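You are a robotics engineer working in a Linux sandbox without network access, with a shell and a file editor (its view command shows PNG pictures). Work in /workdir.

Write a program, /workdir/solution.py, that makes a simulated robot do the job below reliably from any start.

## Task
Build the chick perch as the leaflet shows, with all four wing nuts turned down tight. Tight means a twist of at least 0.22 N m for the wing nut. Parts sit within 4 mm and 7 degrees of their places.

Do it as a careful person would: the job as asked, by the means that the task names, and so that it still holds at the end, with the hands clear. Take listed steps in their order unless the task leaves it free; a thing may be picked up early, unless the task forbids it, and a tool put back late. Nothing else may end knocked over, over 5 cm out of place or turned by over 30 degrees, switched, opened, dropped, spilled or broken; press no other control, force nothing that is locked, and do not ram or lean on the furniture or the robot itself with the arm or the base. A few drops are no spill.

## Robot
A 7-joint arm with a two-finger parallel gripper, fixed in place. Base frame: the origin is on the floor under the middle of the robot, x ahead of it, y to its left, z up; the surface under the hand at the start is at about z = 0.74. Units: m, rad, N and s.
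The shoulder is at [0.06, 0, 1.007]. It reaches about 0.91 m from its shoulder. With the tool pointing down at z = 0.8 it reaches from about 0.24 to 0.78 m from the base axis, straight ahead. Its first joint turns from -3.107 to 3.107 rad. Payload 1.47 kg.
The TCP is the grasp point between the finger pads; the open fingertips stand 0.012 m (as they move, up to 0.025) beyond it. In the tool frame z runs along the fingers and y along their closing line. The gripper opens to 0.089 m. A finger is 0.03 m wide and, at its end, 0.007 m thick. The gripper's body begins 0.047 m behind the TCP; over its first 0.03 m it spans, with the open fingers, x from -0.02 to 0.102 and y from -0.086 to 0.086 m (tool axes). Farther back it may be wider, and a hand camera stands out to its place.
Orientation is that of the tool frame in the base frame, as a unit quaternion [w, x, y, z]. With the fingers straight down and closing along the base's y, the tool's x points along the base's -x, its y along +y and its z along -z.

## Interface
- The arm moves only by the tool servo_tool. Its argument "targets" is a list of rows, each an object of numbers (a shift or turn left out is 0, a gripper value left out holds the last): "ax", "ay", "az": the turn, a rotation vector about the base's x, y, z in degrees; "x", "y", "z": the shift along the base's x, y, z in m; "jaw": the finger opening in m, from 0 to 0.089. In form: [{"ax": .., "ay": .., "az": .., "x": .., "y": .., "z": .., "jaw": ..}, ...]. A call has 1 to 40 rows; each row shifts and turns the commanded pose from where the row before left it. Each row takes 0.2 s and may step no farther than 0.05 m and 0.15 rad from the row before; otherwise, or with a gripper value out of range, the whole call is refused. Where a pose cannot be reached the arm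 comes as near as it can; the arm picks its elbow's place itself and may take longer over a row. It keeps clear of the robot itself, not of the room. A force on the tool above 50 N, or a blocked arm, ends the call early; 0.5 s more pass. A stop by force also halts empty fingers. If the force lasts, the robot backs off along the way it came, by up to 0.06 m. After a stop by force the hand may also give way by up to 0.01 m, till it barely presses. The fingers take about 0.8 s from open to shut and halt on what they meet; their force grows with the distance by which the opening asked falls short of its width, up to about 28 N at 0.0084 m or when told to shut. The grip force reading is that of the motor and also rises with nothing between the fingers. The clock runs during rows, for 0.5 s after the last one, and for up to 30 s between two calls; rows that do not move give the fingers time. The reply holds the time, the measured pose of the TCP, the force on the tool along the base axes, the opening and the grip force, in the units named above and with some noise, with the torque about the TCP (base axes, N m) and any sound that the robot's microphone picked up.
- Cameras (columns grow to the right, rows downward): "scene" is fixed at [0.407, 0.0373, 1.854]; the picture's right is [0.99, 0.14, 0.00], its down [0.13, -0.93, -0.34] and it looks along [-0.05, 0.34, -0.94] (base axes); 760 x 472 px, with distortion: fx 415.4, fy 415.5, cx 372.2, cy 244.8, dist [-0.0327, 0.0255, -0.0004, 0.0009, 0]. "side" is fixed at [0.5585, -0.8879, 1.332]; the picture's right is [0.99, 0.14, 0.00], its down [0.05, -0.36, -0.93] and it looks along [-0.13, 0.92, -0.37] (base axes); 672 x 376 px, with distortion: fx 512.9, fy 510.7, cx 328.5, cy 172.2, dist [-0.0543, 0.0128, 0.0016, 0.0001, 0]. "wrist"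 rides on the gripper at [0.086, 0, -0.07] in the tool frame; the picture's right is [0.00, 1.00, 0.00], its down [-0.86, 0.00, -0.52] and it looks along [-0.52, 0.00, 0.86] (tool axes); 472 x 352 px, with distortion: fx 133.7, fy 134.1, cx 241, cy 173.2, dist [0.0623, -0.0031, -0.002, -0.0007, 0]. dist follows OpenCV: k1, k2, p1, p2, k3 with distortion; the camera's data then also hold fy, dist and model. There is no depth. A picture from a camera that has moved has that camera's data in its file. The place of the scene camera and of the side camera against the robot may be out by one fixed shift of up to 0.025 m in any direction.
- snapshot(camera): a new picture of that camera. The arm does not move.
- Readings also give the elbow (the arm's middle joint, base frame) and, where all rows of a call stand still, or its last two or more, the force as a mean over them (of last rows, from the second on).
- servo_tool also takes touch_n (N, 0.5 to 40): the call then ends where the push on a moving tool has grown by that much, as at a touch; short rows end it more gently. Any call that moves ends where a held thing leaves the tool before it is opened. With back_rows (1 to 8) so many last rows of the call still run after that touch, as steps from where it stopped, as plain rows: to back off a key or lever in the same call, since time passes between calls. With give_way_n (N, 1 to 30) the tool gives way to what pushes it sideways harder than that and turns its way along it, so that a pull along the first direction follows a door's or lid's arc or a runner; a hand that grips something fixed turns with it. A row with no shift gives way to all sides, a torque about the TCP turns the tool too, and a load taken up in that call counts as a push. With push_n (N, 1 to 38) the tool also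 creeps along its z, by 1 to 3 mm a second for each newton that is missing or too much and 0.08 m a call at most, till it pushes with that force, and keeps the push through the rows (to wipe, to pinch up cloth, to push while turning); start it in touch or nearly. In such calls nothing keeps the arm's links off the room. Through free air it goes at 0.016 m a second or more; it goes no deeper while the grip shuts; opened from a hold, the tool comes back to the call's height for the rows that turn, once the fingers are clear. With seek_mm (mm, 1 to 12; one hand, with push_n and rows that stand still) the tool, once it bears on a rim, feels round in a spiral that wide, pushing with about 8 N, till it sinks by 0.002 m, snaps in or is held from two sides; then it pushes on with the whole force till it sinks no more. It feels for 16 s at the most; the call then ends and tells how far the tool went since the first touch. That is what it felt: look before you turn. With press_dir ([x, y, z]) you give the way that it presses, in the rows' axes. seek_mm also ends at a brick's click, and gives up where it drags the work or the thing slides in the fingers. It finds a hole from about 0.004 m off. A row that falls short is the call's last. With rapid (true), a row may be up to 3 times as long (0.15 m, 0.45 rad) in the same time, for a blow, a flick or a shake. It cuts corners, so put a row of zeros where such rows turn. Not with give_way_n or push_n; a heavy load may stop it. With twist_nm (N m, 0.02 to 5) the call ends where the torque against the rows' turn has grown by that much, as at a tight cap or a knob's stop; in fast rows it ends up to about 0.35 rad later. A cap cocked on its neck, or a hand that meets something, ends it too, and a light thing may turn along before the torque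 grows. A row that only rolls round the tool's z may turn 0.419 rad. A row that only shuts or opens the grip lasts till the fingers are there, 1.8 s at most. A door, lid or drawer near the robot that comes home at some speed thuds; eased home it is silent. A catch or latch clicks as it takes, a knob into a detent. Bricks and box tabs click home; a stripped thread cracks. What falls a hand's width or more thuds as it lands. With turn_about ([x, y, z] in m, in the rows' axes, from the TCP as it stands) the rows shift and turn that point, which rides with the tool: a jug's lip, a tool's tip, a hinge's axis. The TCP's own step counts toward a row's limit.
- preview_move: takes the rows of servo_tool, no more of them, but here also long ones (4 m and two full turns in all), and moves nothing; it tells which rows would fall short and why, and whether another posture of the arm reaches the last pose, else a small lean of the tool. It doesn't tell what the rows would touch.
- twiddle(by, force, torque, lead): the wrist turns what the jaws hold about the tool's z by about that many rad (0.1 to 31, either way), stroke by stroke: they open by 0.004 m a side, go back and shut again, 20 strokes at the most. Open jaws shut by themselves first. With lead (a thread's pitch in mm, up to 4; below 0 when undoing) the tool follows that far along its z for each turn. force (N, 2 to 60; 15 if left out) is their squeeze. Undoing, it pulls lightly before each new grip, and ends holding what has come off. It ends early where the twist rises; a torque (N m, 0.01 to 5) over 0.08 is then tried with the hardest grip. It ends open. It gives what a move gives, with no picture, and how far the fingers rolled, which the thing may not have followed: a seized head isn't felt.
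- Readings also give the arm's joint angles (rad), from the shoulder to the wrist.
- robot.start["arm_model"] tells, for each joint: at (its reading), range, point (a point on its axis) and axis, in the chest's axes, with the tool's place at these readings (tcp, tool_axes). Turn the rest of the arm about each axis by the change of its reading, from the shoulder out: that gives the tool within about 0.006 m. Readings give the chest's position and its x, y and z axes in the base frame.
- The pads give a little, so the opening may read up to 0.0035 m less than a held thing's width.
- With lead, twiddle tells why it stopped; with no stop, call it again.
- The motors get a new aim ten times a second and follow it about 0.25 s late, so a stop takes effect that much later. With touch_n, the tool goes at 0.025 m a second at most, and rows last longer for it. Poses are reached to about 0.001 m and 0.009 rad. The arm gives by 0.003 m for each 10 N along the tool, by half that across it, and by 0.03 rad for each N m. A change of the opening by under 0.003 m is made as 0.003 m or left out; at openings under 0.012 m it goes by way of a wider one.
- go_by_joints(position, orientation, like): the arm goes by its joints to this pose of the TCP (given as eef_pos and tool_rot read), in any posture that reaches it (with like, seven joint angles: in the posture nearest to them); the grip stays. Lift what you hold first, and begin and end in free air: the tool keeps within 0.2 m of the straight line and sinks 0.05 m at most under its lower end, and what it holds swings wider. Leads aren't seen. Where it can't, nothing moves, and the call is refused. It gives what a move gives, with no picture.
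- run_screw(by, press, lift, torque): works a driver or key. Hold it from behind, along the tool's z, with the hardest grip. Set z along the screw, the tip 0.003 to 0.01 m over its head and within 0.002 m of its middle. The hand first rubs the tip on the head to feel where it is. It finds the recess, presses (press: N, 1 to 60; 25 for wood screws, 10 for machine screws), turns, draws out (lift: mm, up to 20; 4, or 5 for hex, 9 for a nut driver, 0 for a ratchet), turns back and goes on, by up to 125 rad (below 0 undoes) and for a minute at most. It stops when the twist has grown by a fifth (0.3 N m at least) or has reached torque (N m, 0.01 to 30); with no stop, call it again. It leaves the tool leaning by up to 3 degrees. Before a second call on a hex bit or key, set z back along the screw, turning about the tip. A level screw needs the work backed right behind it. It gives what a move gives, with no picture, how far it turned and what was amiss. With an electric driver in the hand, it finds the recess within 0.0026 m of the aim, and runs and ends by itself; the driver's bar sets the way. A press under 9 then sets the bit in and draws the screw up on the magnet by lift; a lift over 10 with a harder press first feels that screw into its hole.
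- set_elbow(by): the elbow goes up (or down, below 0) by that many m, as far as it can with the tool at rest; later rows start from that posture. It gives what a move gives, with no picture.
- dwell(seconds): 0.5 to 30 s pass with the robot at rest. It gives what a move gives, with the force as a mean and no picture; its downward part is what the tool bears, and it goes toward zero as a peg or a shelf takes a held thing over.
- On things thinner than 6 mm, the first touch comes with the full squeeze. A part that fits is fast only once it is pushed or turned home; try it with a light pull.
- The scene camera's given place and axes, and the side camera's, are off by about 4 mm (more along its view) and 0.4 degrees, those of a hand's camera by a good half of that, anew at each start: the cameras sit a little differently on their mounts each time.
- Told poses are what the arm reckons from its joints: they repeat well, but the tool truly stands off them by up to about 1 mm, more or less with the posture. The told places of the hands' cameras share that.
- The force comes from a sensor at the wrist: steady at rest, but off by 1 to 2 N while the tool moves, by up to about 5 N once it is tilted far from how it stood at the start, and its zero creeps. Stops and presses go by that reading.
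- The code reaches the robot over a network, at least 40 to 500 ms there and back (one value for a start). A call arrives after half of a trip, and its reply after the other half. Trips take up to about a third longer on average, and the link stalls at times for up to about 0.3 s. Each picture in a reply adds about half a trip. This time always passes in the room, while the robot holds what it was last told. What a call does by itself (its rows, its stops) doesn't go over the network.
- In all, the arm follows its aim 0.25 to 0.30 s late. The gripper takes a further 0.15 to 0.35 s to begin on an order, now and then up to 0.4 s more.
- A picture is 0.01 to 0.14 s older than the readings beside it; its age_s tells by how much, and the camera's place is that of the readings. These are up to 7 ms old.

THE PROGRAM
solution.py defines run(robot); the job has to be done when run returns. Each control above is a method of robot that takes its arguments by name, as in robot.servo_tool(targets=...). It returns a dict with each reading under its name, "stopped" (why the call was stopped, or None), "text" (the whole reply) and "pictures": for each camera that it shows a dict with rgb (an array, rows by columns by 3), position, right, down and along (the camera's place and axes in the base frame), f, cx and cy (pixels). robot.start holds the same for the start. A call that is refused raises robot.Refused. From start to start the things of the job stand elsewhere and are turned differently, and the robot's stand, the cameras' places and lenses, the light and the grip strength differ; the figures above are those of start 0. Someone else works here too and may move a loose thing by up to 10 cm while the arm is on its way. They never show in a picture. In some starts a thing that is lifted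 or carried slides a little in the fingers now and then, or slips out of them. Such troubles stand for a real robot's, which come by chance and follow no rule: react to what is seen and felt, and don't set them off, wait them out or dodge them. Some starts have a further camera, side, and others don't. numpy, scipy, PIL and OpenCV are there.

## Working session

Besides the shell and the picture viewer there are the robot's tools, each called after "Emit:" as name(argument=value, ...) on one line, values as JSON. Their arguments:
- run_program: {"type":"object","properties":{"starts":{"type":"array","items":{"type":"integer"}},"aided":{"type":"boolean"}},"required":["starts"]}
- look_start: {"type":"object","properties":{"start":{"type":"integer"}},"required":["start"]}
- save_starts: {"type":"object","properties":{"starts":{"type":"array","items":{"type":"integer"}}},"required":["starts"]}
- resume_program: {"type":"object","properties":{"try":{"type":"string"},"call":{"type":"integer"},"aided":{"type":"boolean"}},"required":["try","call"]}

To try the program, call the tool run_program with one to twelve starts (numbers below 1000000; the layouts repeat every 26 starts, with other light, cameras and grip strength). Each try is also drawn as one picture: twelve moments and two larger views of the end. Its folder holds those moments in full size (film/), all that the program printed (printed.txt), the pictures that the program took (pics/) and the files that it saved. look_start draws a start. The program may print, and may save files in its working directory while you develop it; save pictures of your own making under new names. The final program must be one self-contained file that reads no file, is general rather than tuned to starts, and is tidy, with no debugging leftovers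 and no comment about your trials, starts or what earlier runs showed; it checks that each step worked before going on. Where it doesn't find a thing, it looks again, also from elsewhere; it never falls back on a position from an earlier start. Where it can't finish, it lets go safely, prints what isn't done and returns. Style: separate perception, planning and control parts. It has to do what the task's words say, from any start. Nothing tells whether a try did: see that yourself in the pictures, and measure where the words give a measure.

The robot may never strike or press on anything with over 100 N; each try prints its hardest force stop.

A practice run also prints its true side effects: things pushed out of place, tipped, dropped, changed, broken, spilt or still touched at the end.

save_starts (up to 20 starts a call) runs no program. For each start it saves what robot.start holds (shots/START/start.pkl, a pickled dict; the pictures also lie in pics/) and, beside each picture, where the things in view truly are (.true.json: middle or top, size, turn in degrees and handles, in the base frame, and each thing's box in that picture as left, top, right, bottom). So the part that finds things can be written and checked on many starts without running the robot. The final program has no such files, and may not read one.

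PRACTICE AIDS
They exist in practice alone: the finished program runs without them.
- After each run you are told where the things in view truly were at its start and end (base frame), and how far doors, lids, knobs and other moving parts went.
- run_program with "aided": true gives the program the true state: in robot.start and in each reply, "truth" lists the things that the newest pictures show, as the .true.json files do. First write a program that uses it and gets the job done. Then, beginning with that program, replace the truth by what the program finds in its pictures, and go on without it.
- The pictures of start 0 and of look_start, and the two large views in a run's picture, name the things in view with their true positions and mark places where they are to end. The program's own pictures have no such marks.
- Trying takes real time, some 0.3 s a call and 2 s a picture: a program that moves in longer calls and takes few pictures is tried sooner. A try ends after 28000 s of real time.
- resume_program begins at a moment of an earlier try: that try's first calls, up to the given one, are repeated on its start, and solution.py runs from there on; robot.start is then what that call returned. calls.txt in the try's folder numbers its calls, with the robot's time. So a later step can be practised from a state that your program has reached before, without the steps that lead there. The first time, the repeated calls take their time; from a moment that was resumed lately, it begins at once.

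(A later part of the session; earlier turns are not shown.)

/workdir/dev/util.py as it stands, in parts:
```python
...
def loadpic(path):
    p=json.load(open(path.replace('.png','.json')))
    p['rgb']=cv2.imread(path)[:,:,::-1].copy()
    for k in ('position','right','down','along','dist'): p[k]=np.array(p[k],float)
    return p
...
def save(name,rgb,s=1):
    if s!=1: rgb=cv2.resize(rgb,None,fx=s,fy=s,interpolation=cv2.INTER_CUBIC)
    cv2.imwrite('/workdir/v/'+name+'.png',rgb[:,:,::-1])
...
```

View /workdir/v/a.png

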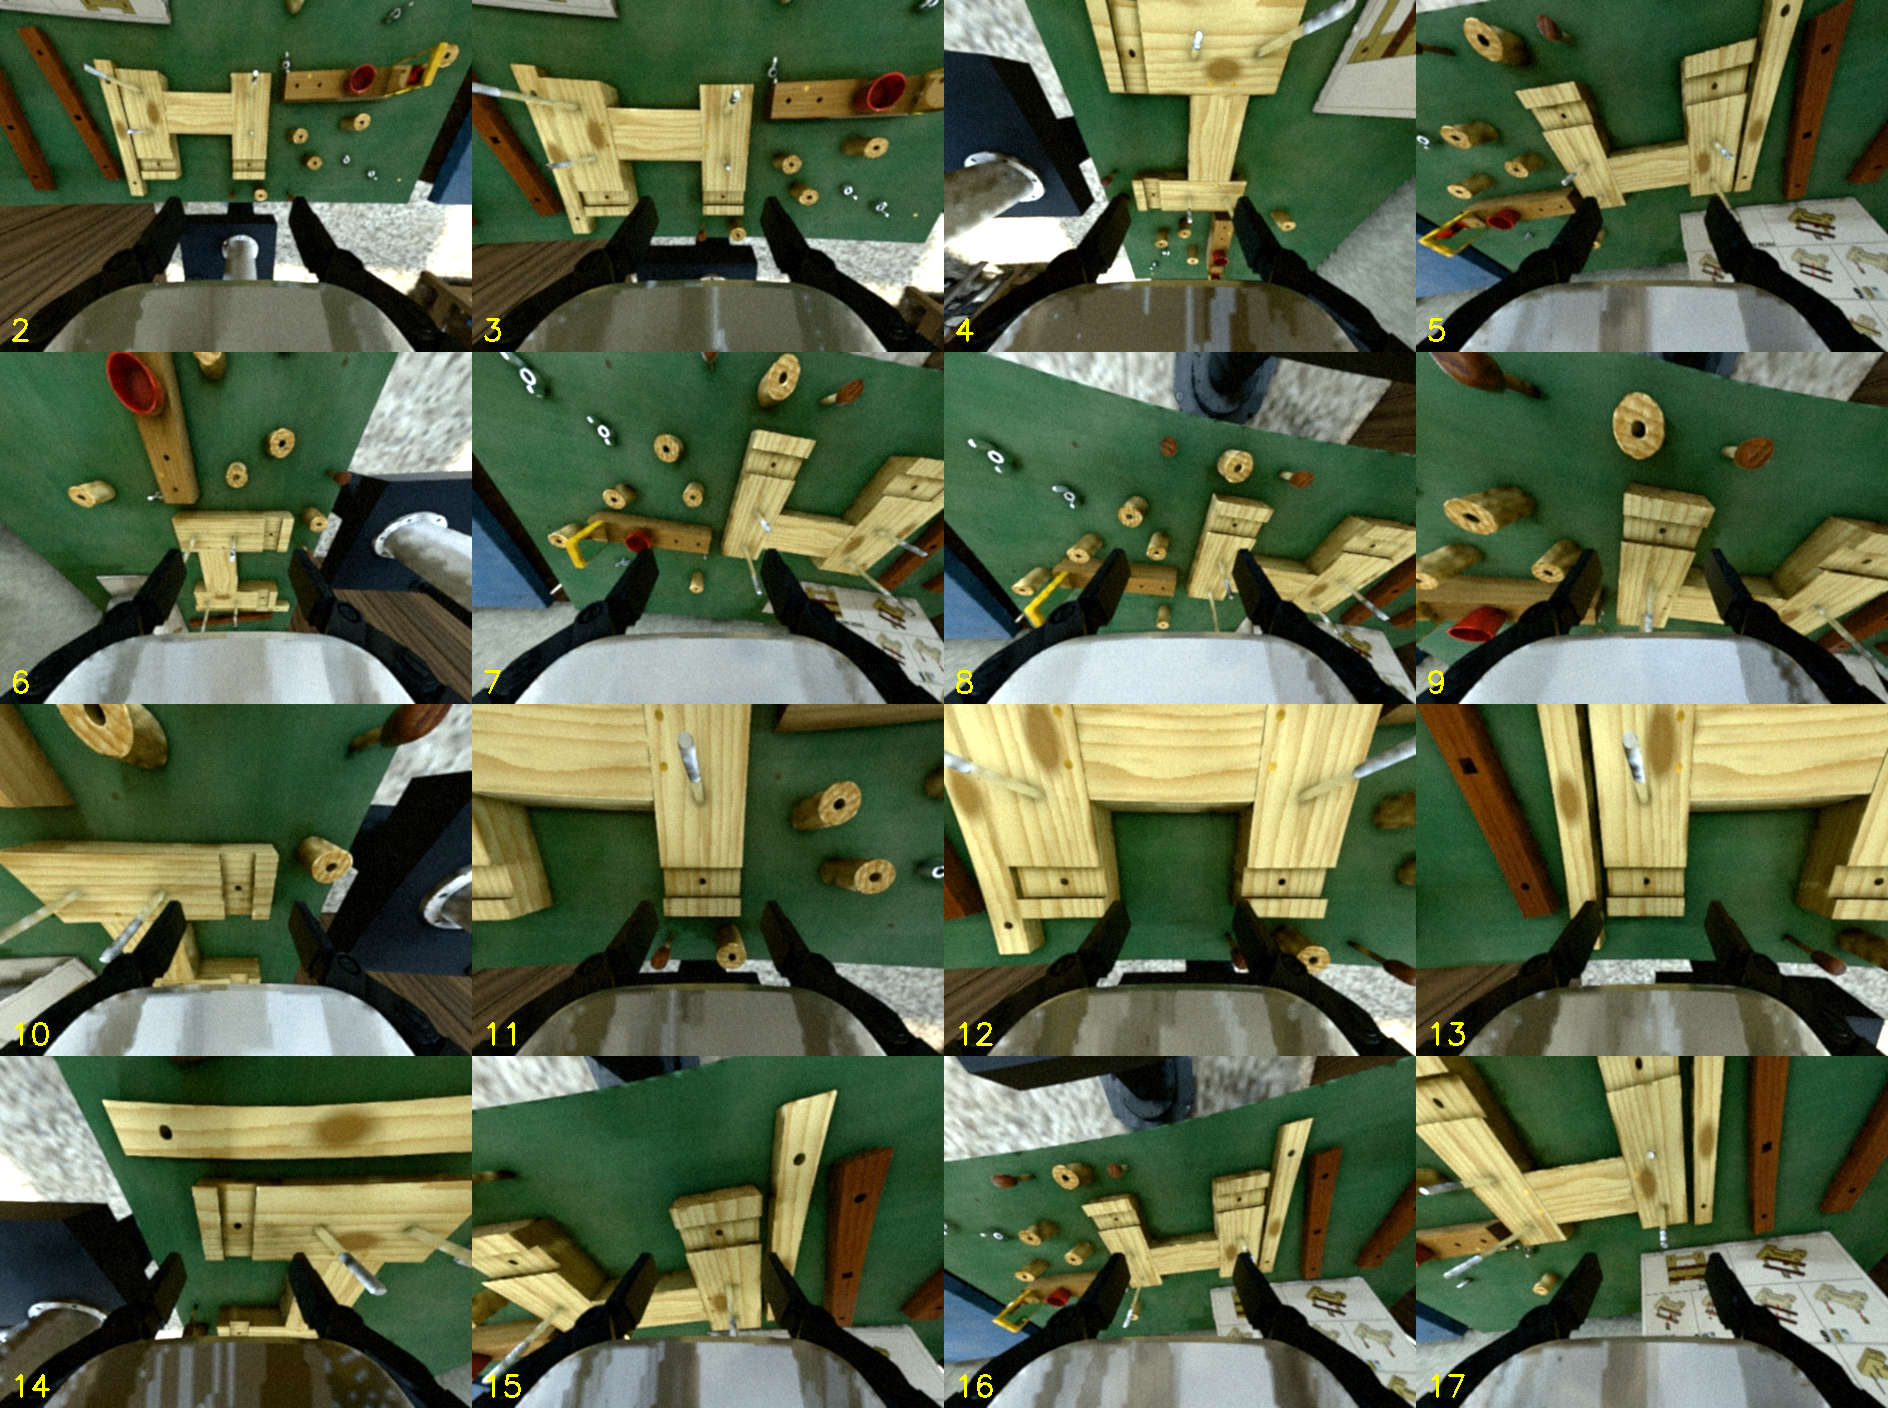

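View /workdir/v/b.png

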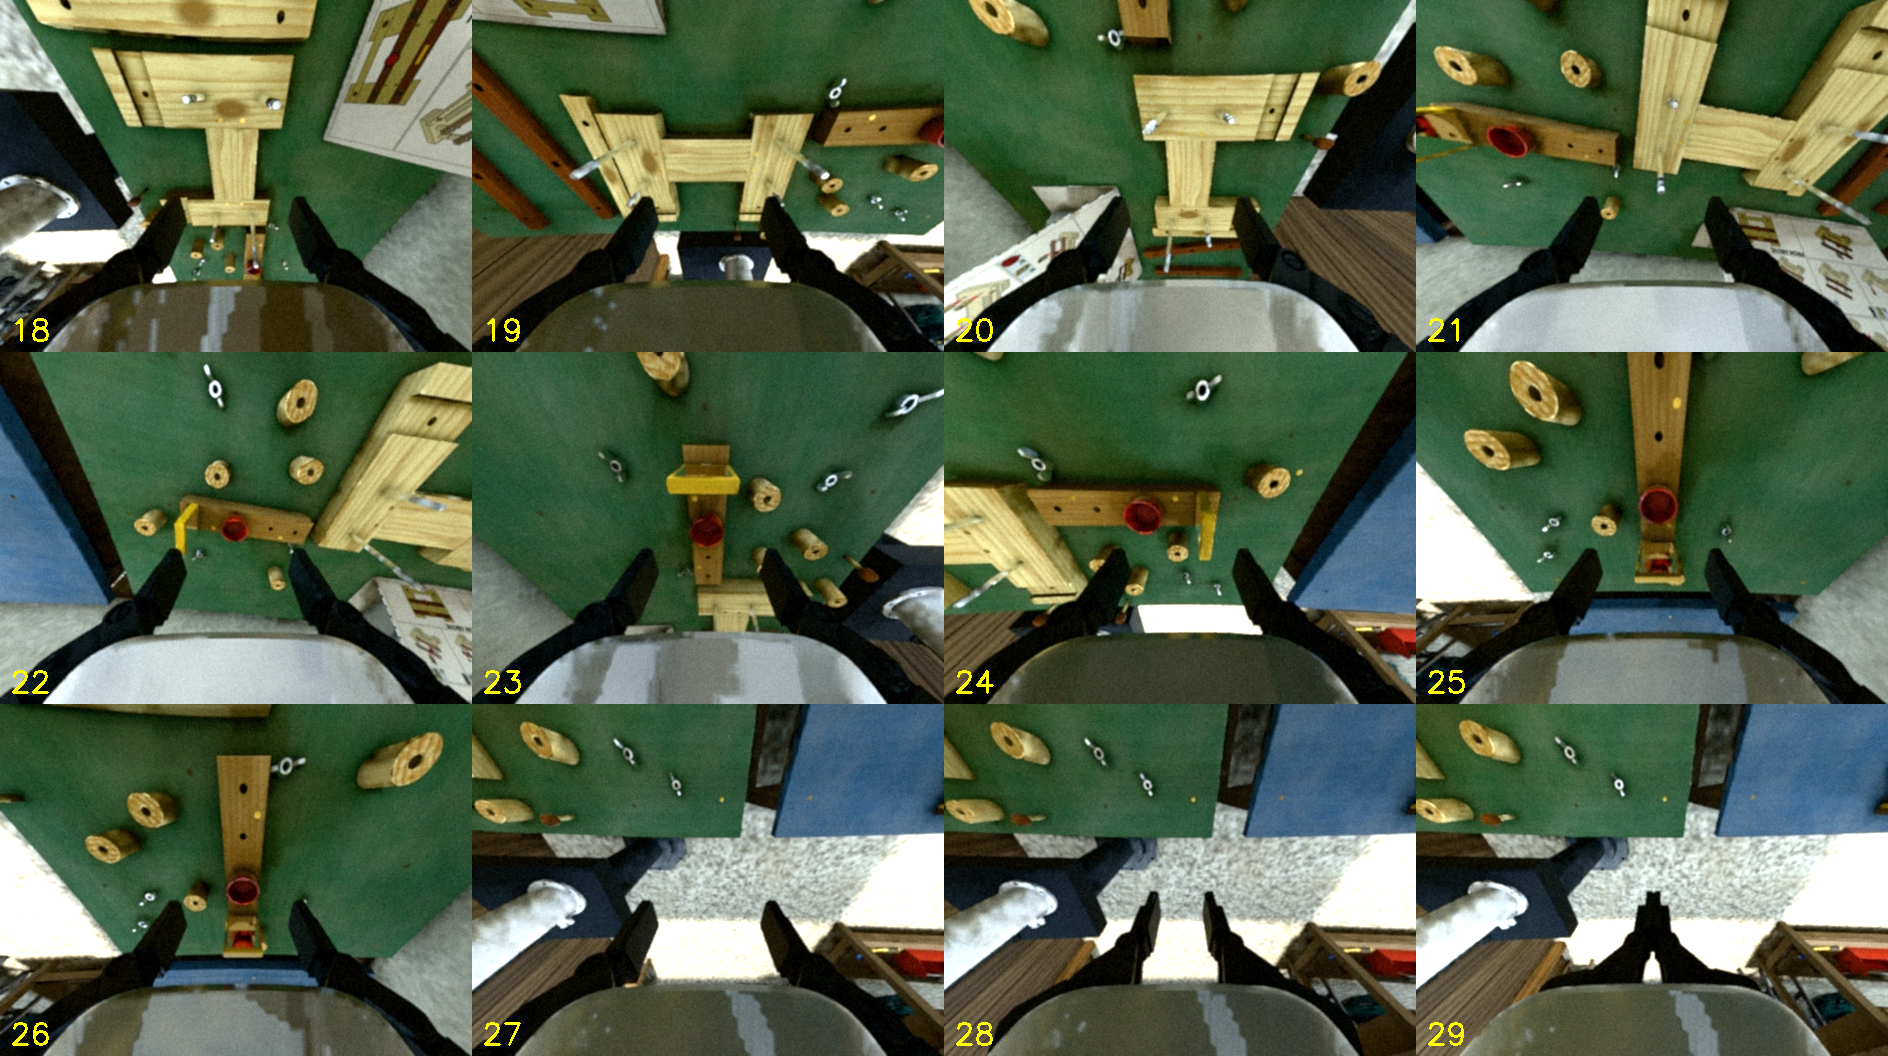

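```bash
cd /workdir/dev; python3 - <<'E'
from util import *
fs=sorted(glob.glob('/workdir/runs/005_start20/pics/*side.png'))
print(len(fs))
ims=[]
for f in fs[1:]:
    p=loadpic(f); ims.append(cv2.resize(np.clip(p['rgb'][60:300,240:480]*1.6,0,255).astype(np.uint8),None,fx=2.5,fy=2.5,interpolation=cv2.INTER_CUBIC))
save('a',np.vstack([np.hstack(ims[:3]),np.hstack(ims[3:])]))
E
```

```text
7
```

View /workdir/v/a.png

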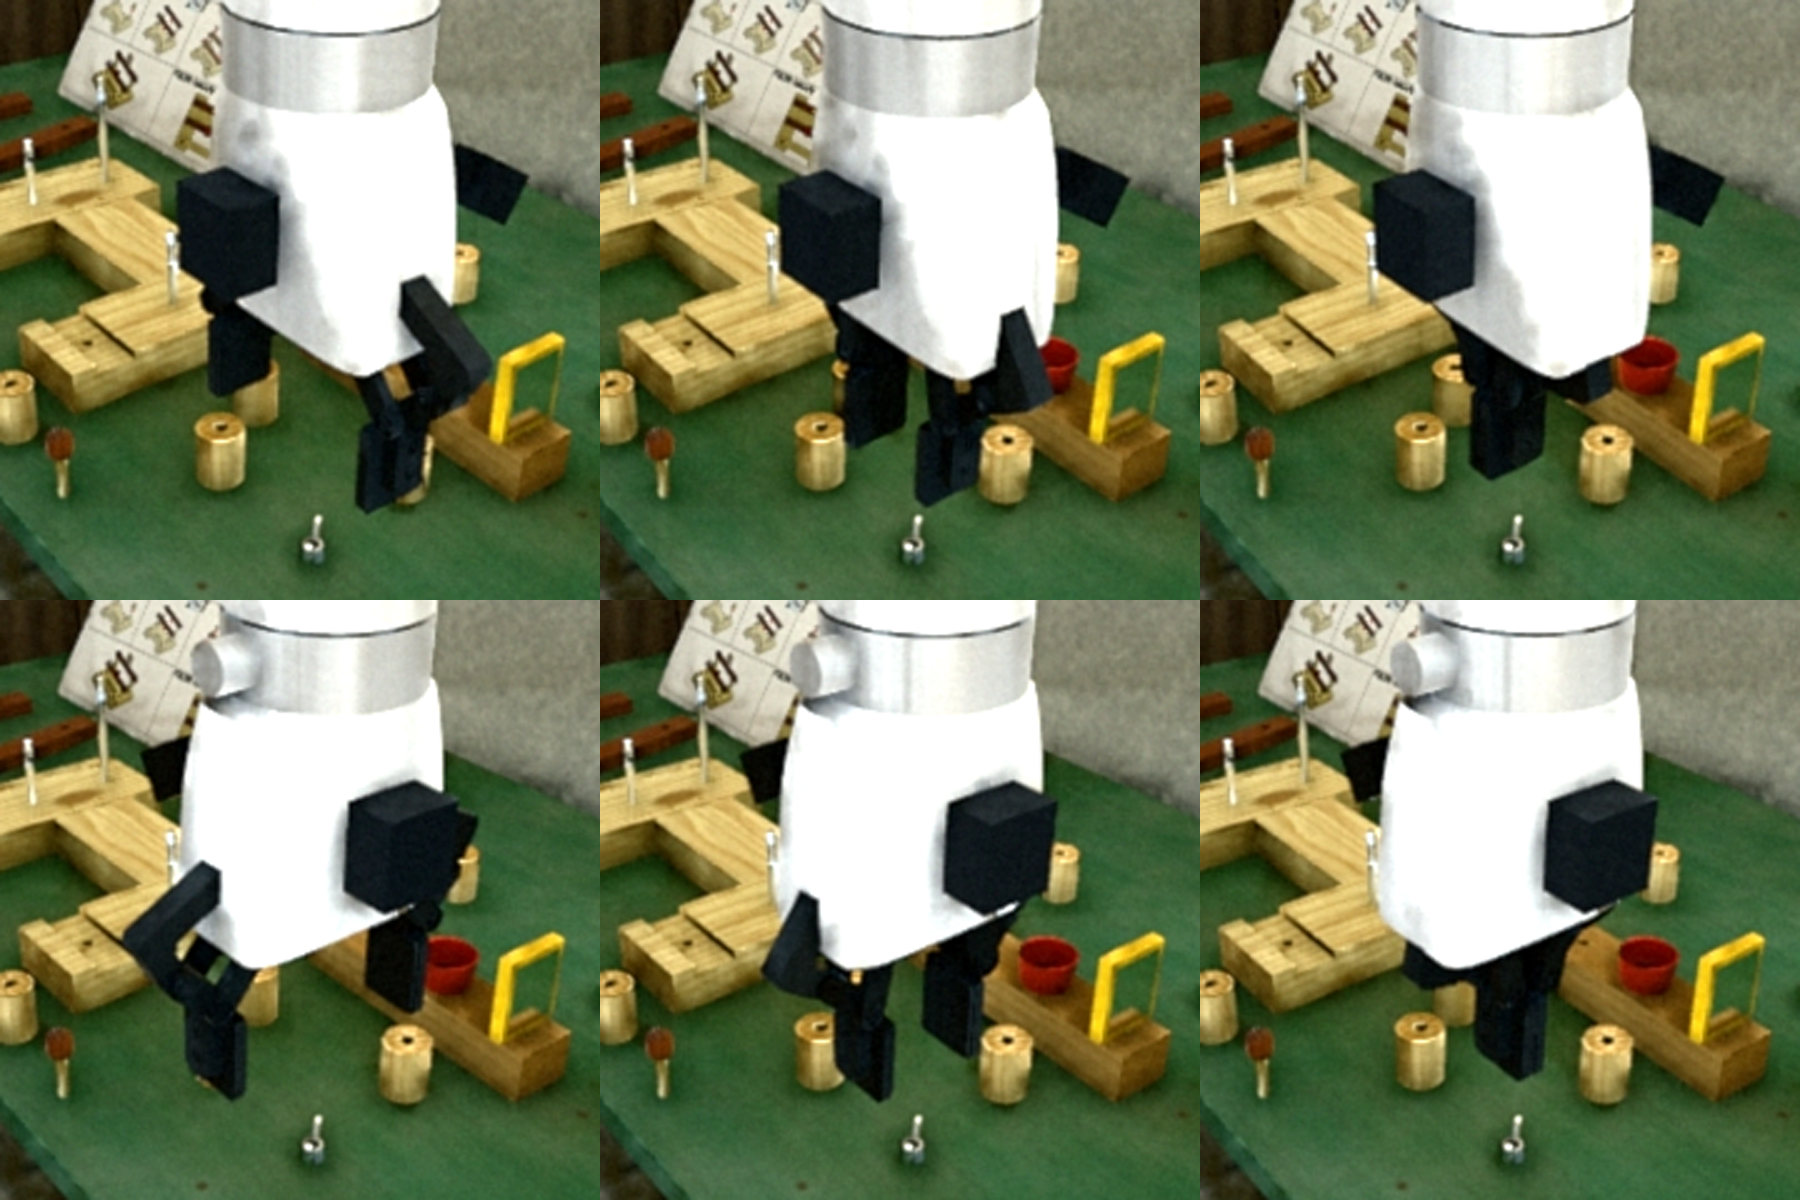

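```bash
cd /workdir/dev; python3 - <<'E'
from util import *
fs=sorted(glob.glob('/workdir/runs/005_start20/pics/*wrist.png'))
def crop(i,x0,y0,w,h,s):
    im=np.clip(loadpic(fs[i])['rgb']*1.4,0,255).astype(np.uint8)[y0:y0+h,x0:x0+w]
    return cv2.resize(im,None,fx=s,fy=s,interpolation=cv2.INTER_LANCZOS4)
save('a',np.vstack([np.hstack([crop(10,60,130,240,140,3.5),crop(14,180,110,240,140,3.5)]),np.hstack([crop(11,160,20,240,200,3.5),crop(23,120,70,240,200,3.5)])]))
E
```

```text
(no output)
```

View /workdir/v/a.png

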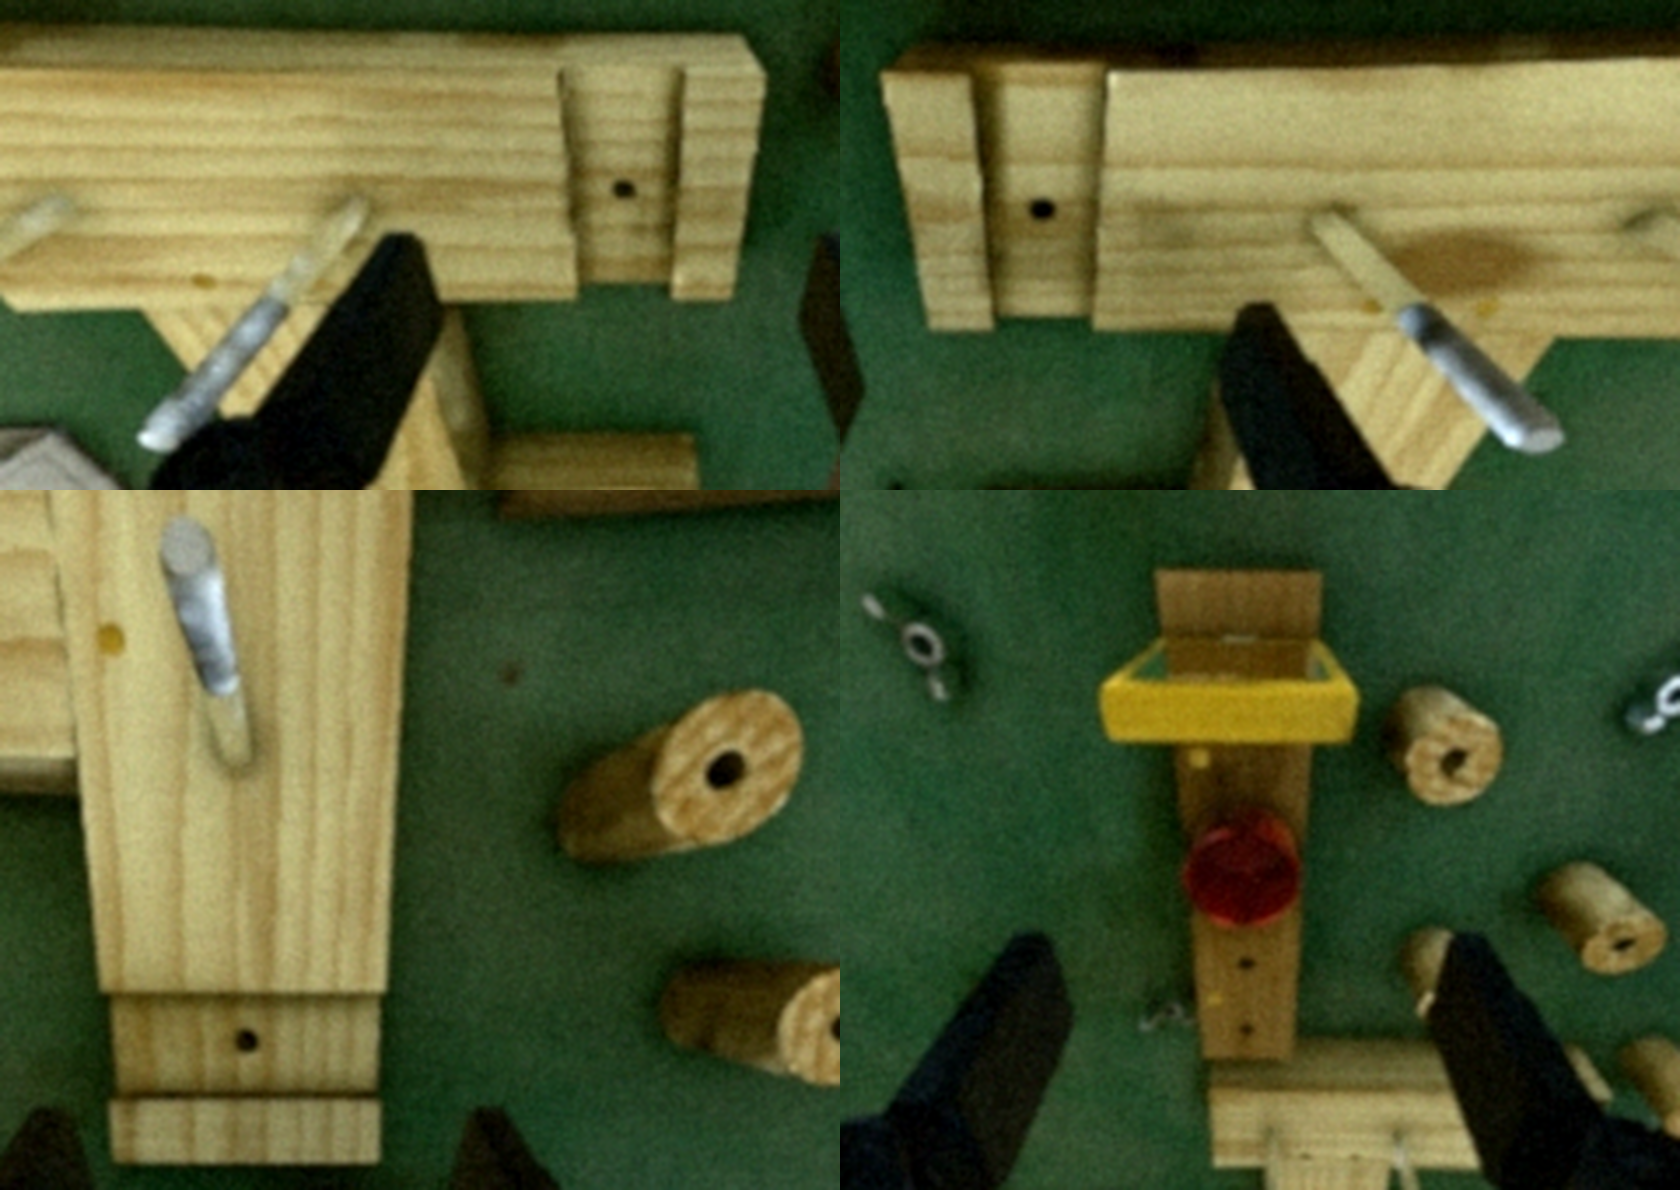

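```bash
mkdir -p /workdir/dev/src; cd /workdir/dev; cat > core0.py <<'E'
import numpy as np, cv2
from scipy.spatial.transform import Rotation
def rot(v): return Rotation.from_rotvec(v).as_matrix()
def rz(a): return rot([0,0,a])
class View:
    def __init__(s,p,mount=np.zeros(6)):
        s.rgb=p['rgb']; s.img=cv2.GaussianBlur(p['rgb'].astype(np.float32),(0,0),0.6)
        s.C0=np.array(p['position'],float); u,_,vt=np.linalg.svd(np.stack([p['right'],p['down'],p['along']],1)); s.R0=u@vt
        s.f=np.array([p['f'],p['fy']]); s.c=np.array([p['cx'],p['cy']]); s.dist=np.array(p['dist'],float); s.set(mount)
    def set(s,m): s.C=s.C0+s.R0@m[:3]; s.R=s.R0@rot(m[3:6])
    def project(s,X):
        Y=(X-s.C)@s.R; z=np.maximum(Y[...,2],1e-3); x=Y[...,0]/z; y=Y[...,1]/z
        k1,k2,p1,p2,_=s.dist; r2=np.minimum(x*x+y*y,6); g=1+k1*r2+k2*r2*r2
        return np.stack([x*g+2*p1*x*y+p2*(r2+2*x*x),y*g+p1*(r2+2*y*y)+2*p2*x*y],-1)*s.f+s.c
def box(x,y,z): return ('box',np.array([x[0],y[0],z[0]]),np.array([x[1],y[1],z[1]]))
def cyl(x,y,r,z): return ('cyl',np.array([x-r,y-r,z[0]]),np.array([x+r,y+r,z[1]]))
def inside(solids,P):
    m=np.zeros(len(P),bool)
    for k,lo,hi in solids:
        a=np.all((P>lo)&(P<hi),1)
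        if k=='cyl': a&=np.hypot(*(P-(lo+hi)/2)[:,:2].T)<(hi[0]-lo[0])/2
        m|=a
    return m
def blocked(solids,P,C):
    D=C-P; D=np.where(abs(D)<1e-9,1e-9,D); m=np.zeros(len(P),bool)
    for k,lo,hi in solids:
        a=(lo-P)/D; b=(hi-P)/D; t0=np.minimum(a,b).max(1); t1=np.maximum(a,b).min(1)
        if k=='cyl':
            q=(P-(lo+hi)/2)[:,:2]; d=D[:,:2]; A=(d*d).sum(1); mid=-(q*d).sum(1)/A
            h=((hi[0]-lo[0])/2)**2-((q+mid[:,None]*d)**2).sum(1); w=np.sqrt(np.maximum(h,0)/A)
            t0=np.maximum(t0,mid-w); t1=np.minimum(t1,mid+w)
        m|=np.maximum(t0,0)<np.minimum(t1,1)
    return m
def ring(x,y,r,z,n=None):
    n=n or int(max(12,2*np.pi*r/0.002)); a=(np.arange(n)+.5)*2*np.pi/n
    o=np.stack([np.cos(a),np.sin(a),0*a],1)
    return np.array([x,y,z])+r*o,np.stack([-o[:,1],o[:,0],0*a],1),o
def edges(solids,holes,C,sp=0.003,floor=True):
    Ps,Ts,Os,ids=[],[],[],[]
    for si,(k,lo,hi) in enumerate(solids):
        c=(lo+hi)/2;h=(hi-lo)/2
        if k=='box':
            for ax in range(3):
                i,j=(ax+1)%3,(ax+2)%3; n=int(max(2,round(2*h[ax]/sp+0.123))); t=((np.arange(n)+.5)/n*2-1)*h[ax]
                for a in (-1,1):
                    for b in (-1,1):
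                        o=np.zeros(3);o[i]=a;o[j]=b; e=np.eye(3)[ax]; P=c+o*h+t[:,None]*e
                        o2=o.copy();o2[i]*=-1
                        keep=~(inside(solids,P+o2*2e-4)|inside(solids,P-o2*2e-4)|inside(solids,P+o*2e-4))
                        P=P[keep];Ps.append(P);Ts.append(np.tile(e,(len(P),1)));Os.append(np.tile(o,(len(P),1)));ids+= [si]*len(P)
        else:
            for z,sg in ((lo[2],-1),(hi[2],1)):
                P,T,O=ring(c[0],c[1],h[0],z,24); Ps.append(P);Ts.append(T);Os.append(O+[0,0,sg]);ids+=[si]*len(P)
            d=(C-c)[:2]; a0=np.arctan2(d[1],d[0]); da=np.arccos(min(h[0]/np.linalg.norm(d),1)); n=int(max(2,round(2*h[2]/sp+0.123))); t=((np.arange(n)+.5)/n*2-1)*h[2]
            for a in (a0-da,a0+da):
                o=np.array([np.cos(a),np.sin(a),0]); Ps.append(c+o*h[0]+t[:,None]*[0,0,1]);Ts.append(np.tile([0,0,1.],(n,1)));Os.append(np.tile(o,(n,1)));ids+=[si]*n
    for hi_,(x,y,r,z) in enumerate(holes):
        P,T,O=ring(x,y,r,z,16);Ps.append(P);Ts.append(T);Os.append(O*0+[0,0,1]);ids+=[100+hi_]*len(P)
    return np.vstack(Ps),np.vstack(Ts),np.vstack(Os),np.array(ids)
def measure(v,P,T,reach):
    uv=v.project(P); t=v.project(P+1e-4*T)-uv; t/=np.linalg.norm(t,axis=1,keepdims=True)+1e-12; n=np.stack([-t[:,1],t[:,0]],1)
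    off=np.arange(-reach-1.5,reach+1.51,0.5); prof=0
    for k in (-0.7,0.7):
        m=(uv[:,None]+k*t[:,None]+off[None,:,None]*n[:,None]).astype(np.float32)
        prof=prof+cv2.remap(v.img,m[...,0],m[...,1],cv2.INTER_CUBIC,borderMode=cv2.BORDER_REPLICATE)/2
    d=prof[:,2:]-prof[:,:-2]; g=np.linalg.norm(d,axis=2); off=off[1:-1]
    pk=(g[:,1:-1]>=g[:,:-2])&(g[:,1:-1]>=g[:,2:])
    i=np.argmax(pk*g[:,1:-1]*np.exp(-0.5*(off[1:-1]/reach)**2),1)+1; r=np.arange(len(P))
    a,b,c=g[r,i-1],g[r,i],g[r,i+1]
    s=off[i]+0.25*(c-a)/np.maximum(2*b-a-c,1e-6)
    return uv+s[:,None]*n,n,b*pk[r,i-1],np.sign(d[r,i].sum(1))
E
cat > geo1.py <<'E'
from util import *
from core0 import *
import sys
fs=sorted(glob.glob('/workdir/runs/005_start20/pics/*wrist.png'))
V=[View(loadpic(f)) for f in fs[2:22]]
gm=np.mean([loadpic(f)['rgb'].max(2)<45 for f in fs[1:27]],0)>0.7
gm=cv2.morphologyEx(gm.astype(np.uint8),cv2.MORPH_OPEN,np.ones((3,3))); gm[275:]=1; gm=cv2.dilate(gm,np.ones((11,11)))
names='cx cy cz crx cry crz bx by byaw bias x0 x1 yo yi top n0 n1 nz c0 c1 cz1 hr hy b1 b2 t1 t2 br by_'.split()
p=np.array([0,0,0,0,0,0, 0.475,0.09,0,0, -0.135,0.125,0.17,0.08,0.775,-0.113,-0.077,0.768,0,0.09,0.77,0.004,0.125,0.0,0.09,0.85,0.895,0.004,0.125])
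def model(p):
    d=dict(zip(names,p)); S=[];H=[]
    for sg in (-1,1):
        y=sorted([sg*d['yo'],sg*d['yi']])
        S+=[box((d['x0'],d['n0']),y,(0.74,d['top'])),box((d['n0'],d['n1']),y,(0.74,d['nz'])),box((d['n1'],d['x1']),y,(0.74,d['top']))]
        S+=[cyl(d['b1'],sg*d['by_'],d['br'],(d['top'],d['t1'])),cyl(d['b2'],sg*d['by_'],d['br'],(d['top'],d['t2']))]
        H+=[(-0.095,sg*d['hy'],d['hr'],d['nz'])]
    S+=[box((d['c0'],d['c1']),(-d['yi'],d['yi']),(0.74,d['cz1']))]
    return S,H
def world(p): return rz(p[8]),np.array([p[6],p[7],0])
def run(p,sched):
  for reach,free in sched:
    S,H=model(p);R,t=world(p);obs=[]
    for v in V:
        v.set(p[:6]);C=(v.C-t)@R;P,T,O,ids=edges(S,H,C)
        uv=v.project(P@R.T+t);ok=~blocked(S,P+O*3e-4,C)&(uv>6).all(1)&(uv<[465,345]).all(1)&(P[:,2]>0.745)&(((P@R.T+t-v.C)@v.R)[:,2]>0.03)
        ok[ok]&=gm[uv[ok,1].astype(int),uv[ok,0].astype(int)]==0
        tg,n,g,sg=measure(v,P[ok]@R.T+t,T[ok]@R.T,reach);obs.append((v,C,ok,tg,n,g,sg,ids[ok]))
    def res(p):
        S,H=model(p);R,t=world(p);out=[]
        for v,C,ok,tg,n,g,sg,ids in obs:
            v.set(p[:6]);P=edges(S,H,C)[0][ok];out.append(((v.project(P@R.T+t)-tg)*n).sum(1)-p[9]*sg)
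        return np.concatenate(out)
    g=np.concatenate([o[5] for o in obs]); r=res(p); J=np.stack([(res(p+np.eye(len(p))[k]*1e-7)-r)/1e-7 for k in free],1); d=np.zeros(len(free))
    for it in range(8):
        e=r+J@d;w=np.clip(g/30,0,1)**2/(1+(e/(0.25*reach))**2)**2
        d=-np.linalg.solve(J.T@(J*w[:,None])+np.eye(len(free))*1e-3,J.T@(w*r))
    p=p.copy();p[free]+=d;print(reach,len(r),np.median(abs(e[g>25])))
  return p,obs
allf=list(range(len(p)))
p,obs=run(p,[(6,[6,7,8]),(4,allf[:9]),(4,allf),(4,allf),(3,allf),(2,allf),(1.5,allf),(1.5,allf)])
print({k:round(float(x),5) for k,x in zip(names,p)})
np.save('p1.npy',p)
S,H=model(p);R,t=world(p);ims=[]
for k in (1,8,9,12,15,17):
    v,C,ok=obs[k][:3]; v.set(p[:6]); im=cv2.resize(v.rgb[:260,60:420],None,fx=2.4,fy=2.4,interpolation=cv2.INTER_CUBIC)
    for u in v.project(edges(S,H,C)[0][ok]@R.T+t): cv2.circle(im,tuple(((u-[60,0]+.5)*2.4-.5).round().astype(int)),1,(255,0,255),-1)
    ims.append(im)
save('a',np.vstack([np.hstack(ims[i:i+2]) for i in (0,2,4)]))
E
time python3 geo1.py
```

```text
6 15510 2.0219049060659517
4 15453 1.225631520099308
4 15218 0.24904094727910664
4 14479 0.21483214798058803
3 15397 0.21039706155258803
2 15428 0.19975368673226968
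1.5 15393 0.1911206040602586
1.5 14492 0.19078944687477295
{'cx': 0.00297, 'cy': 0.00011, 'cz': 0.00104, 'crx': -0.00656, 'cry': 0.00284, 'crz': -0.00095, 'bx': 0.47593, 'by': 0.09961, 'byaw': -0.0005, 'bias': 0.17032, 'x0': -0.13501, 'x1': 0.11516, 'yo': 0.16957, 'yi': 0.08044, 'top': 0.77751, 'n0': -0.11303, 'n1': -0.0769, 'nz': 0.76946, 'c0': -0.0122, 'c1': 0.0774, 'cz1': 0.77734, 'hr': 0.00393, 'hy': 0.12489, 'b1': -0.00438, 'b2': 0.08484, 't1': 0.84797, 't2': 0.89525, 'br': 0.00231, 'by_': 0.1246}
real	1m17.748s
user	1m18.430s
sys	0m0.112s
```

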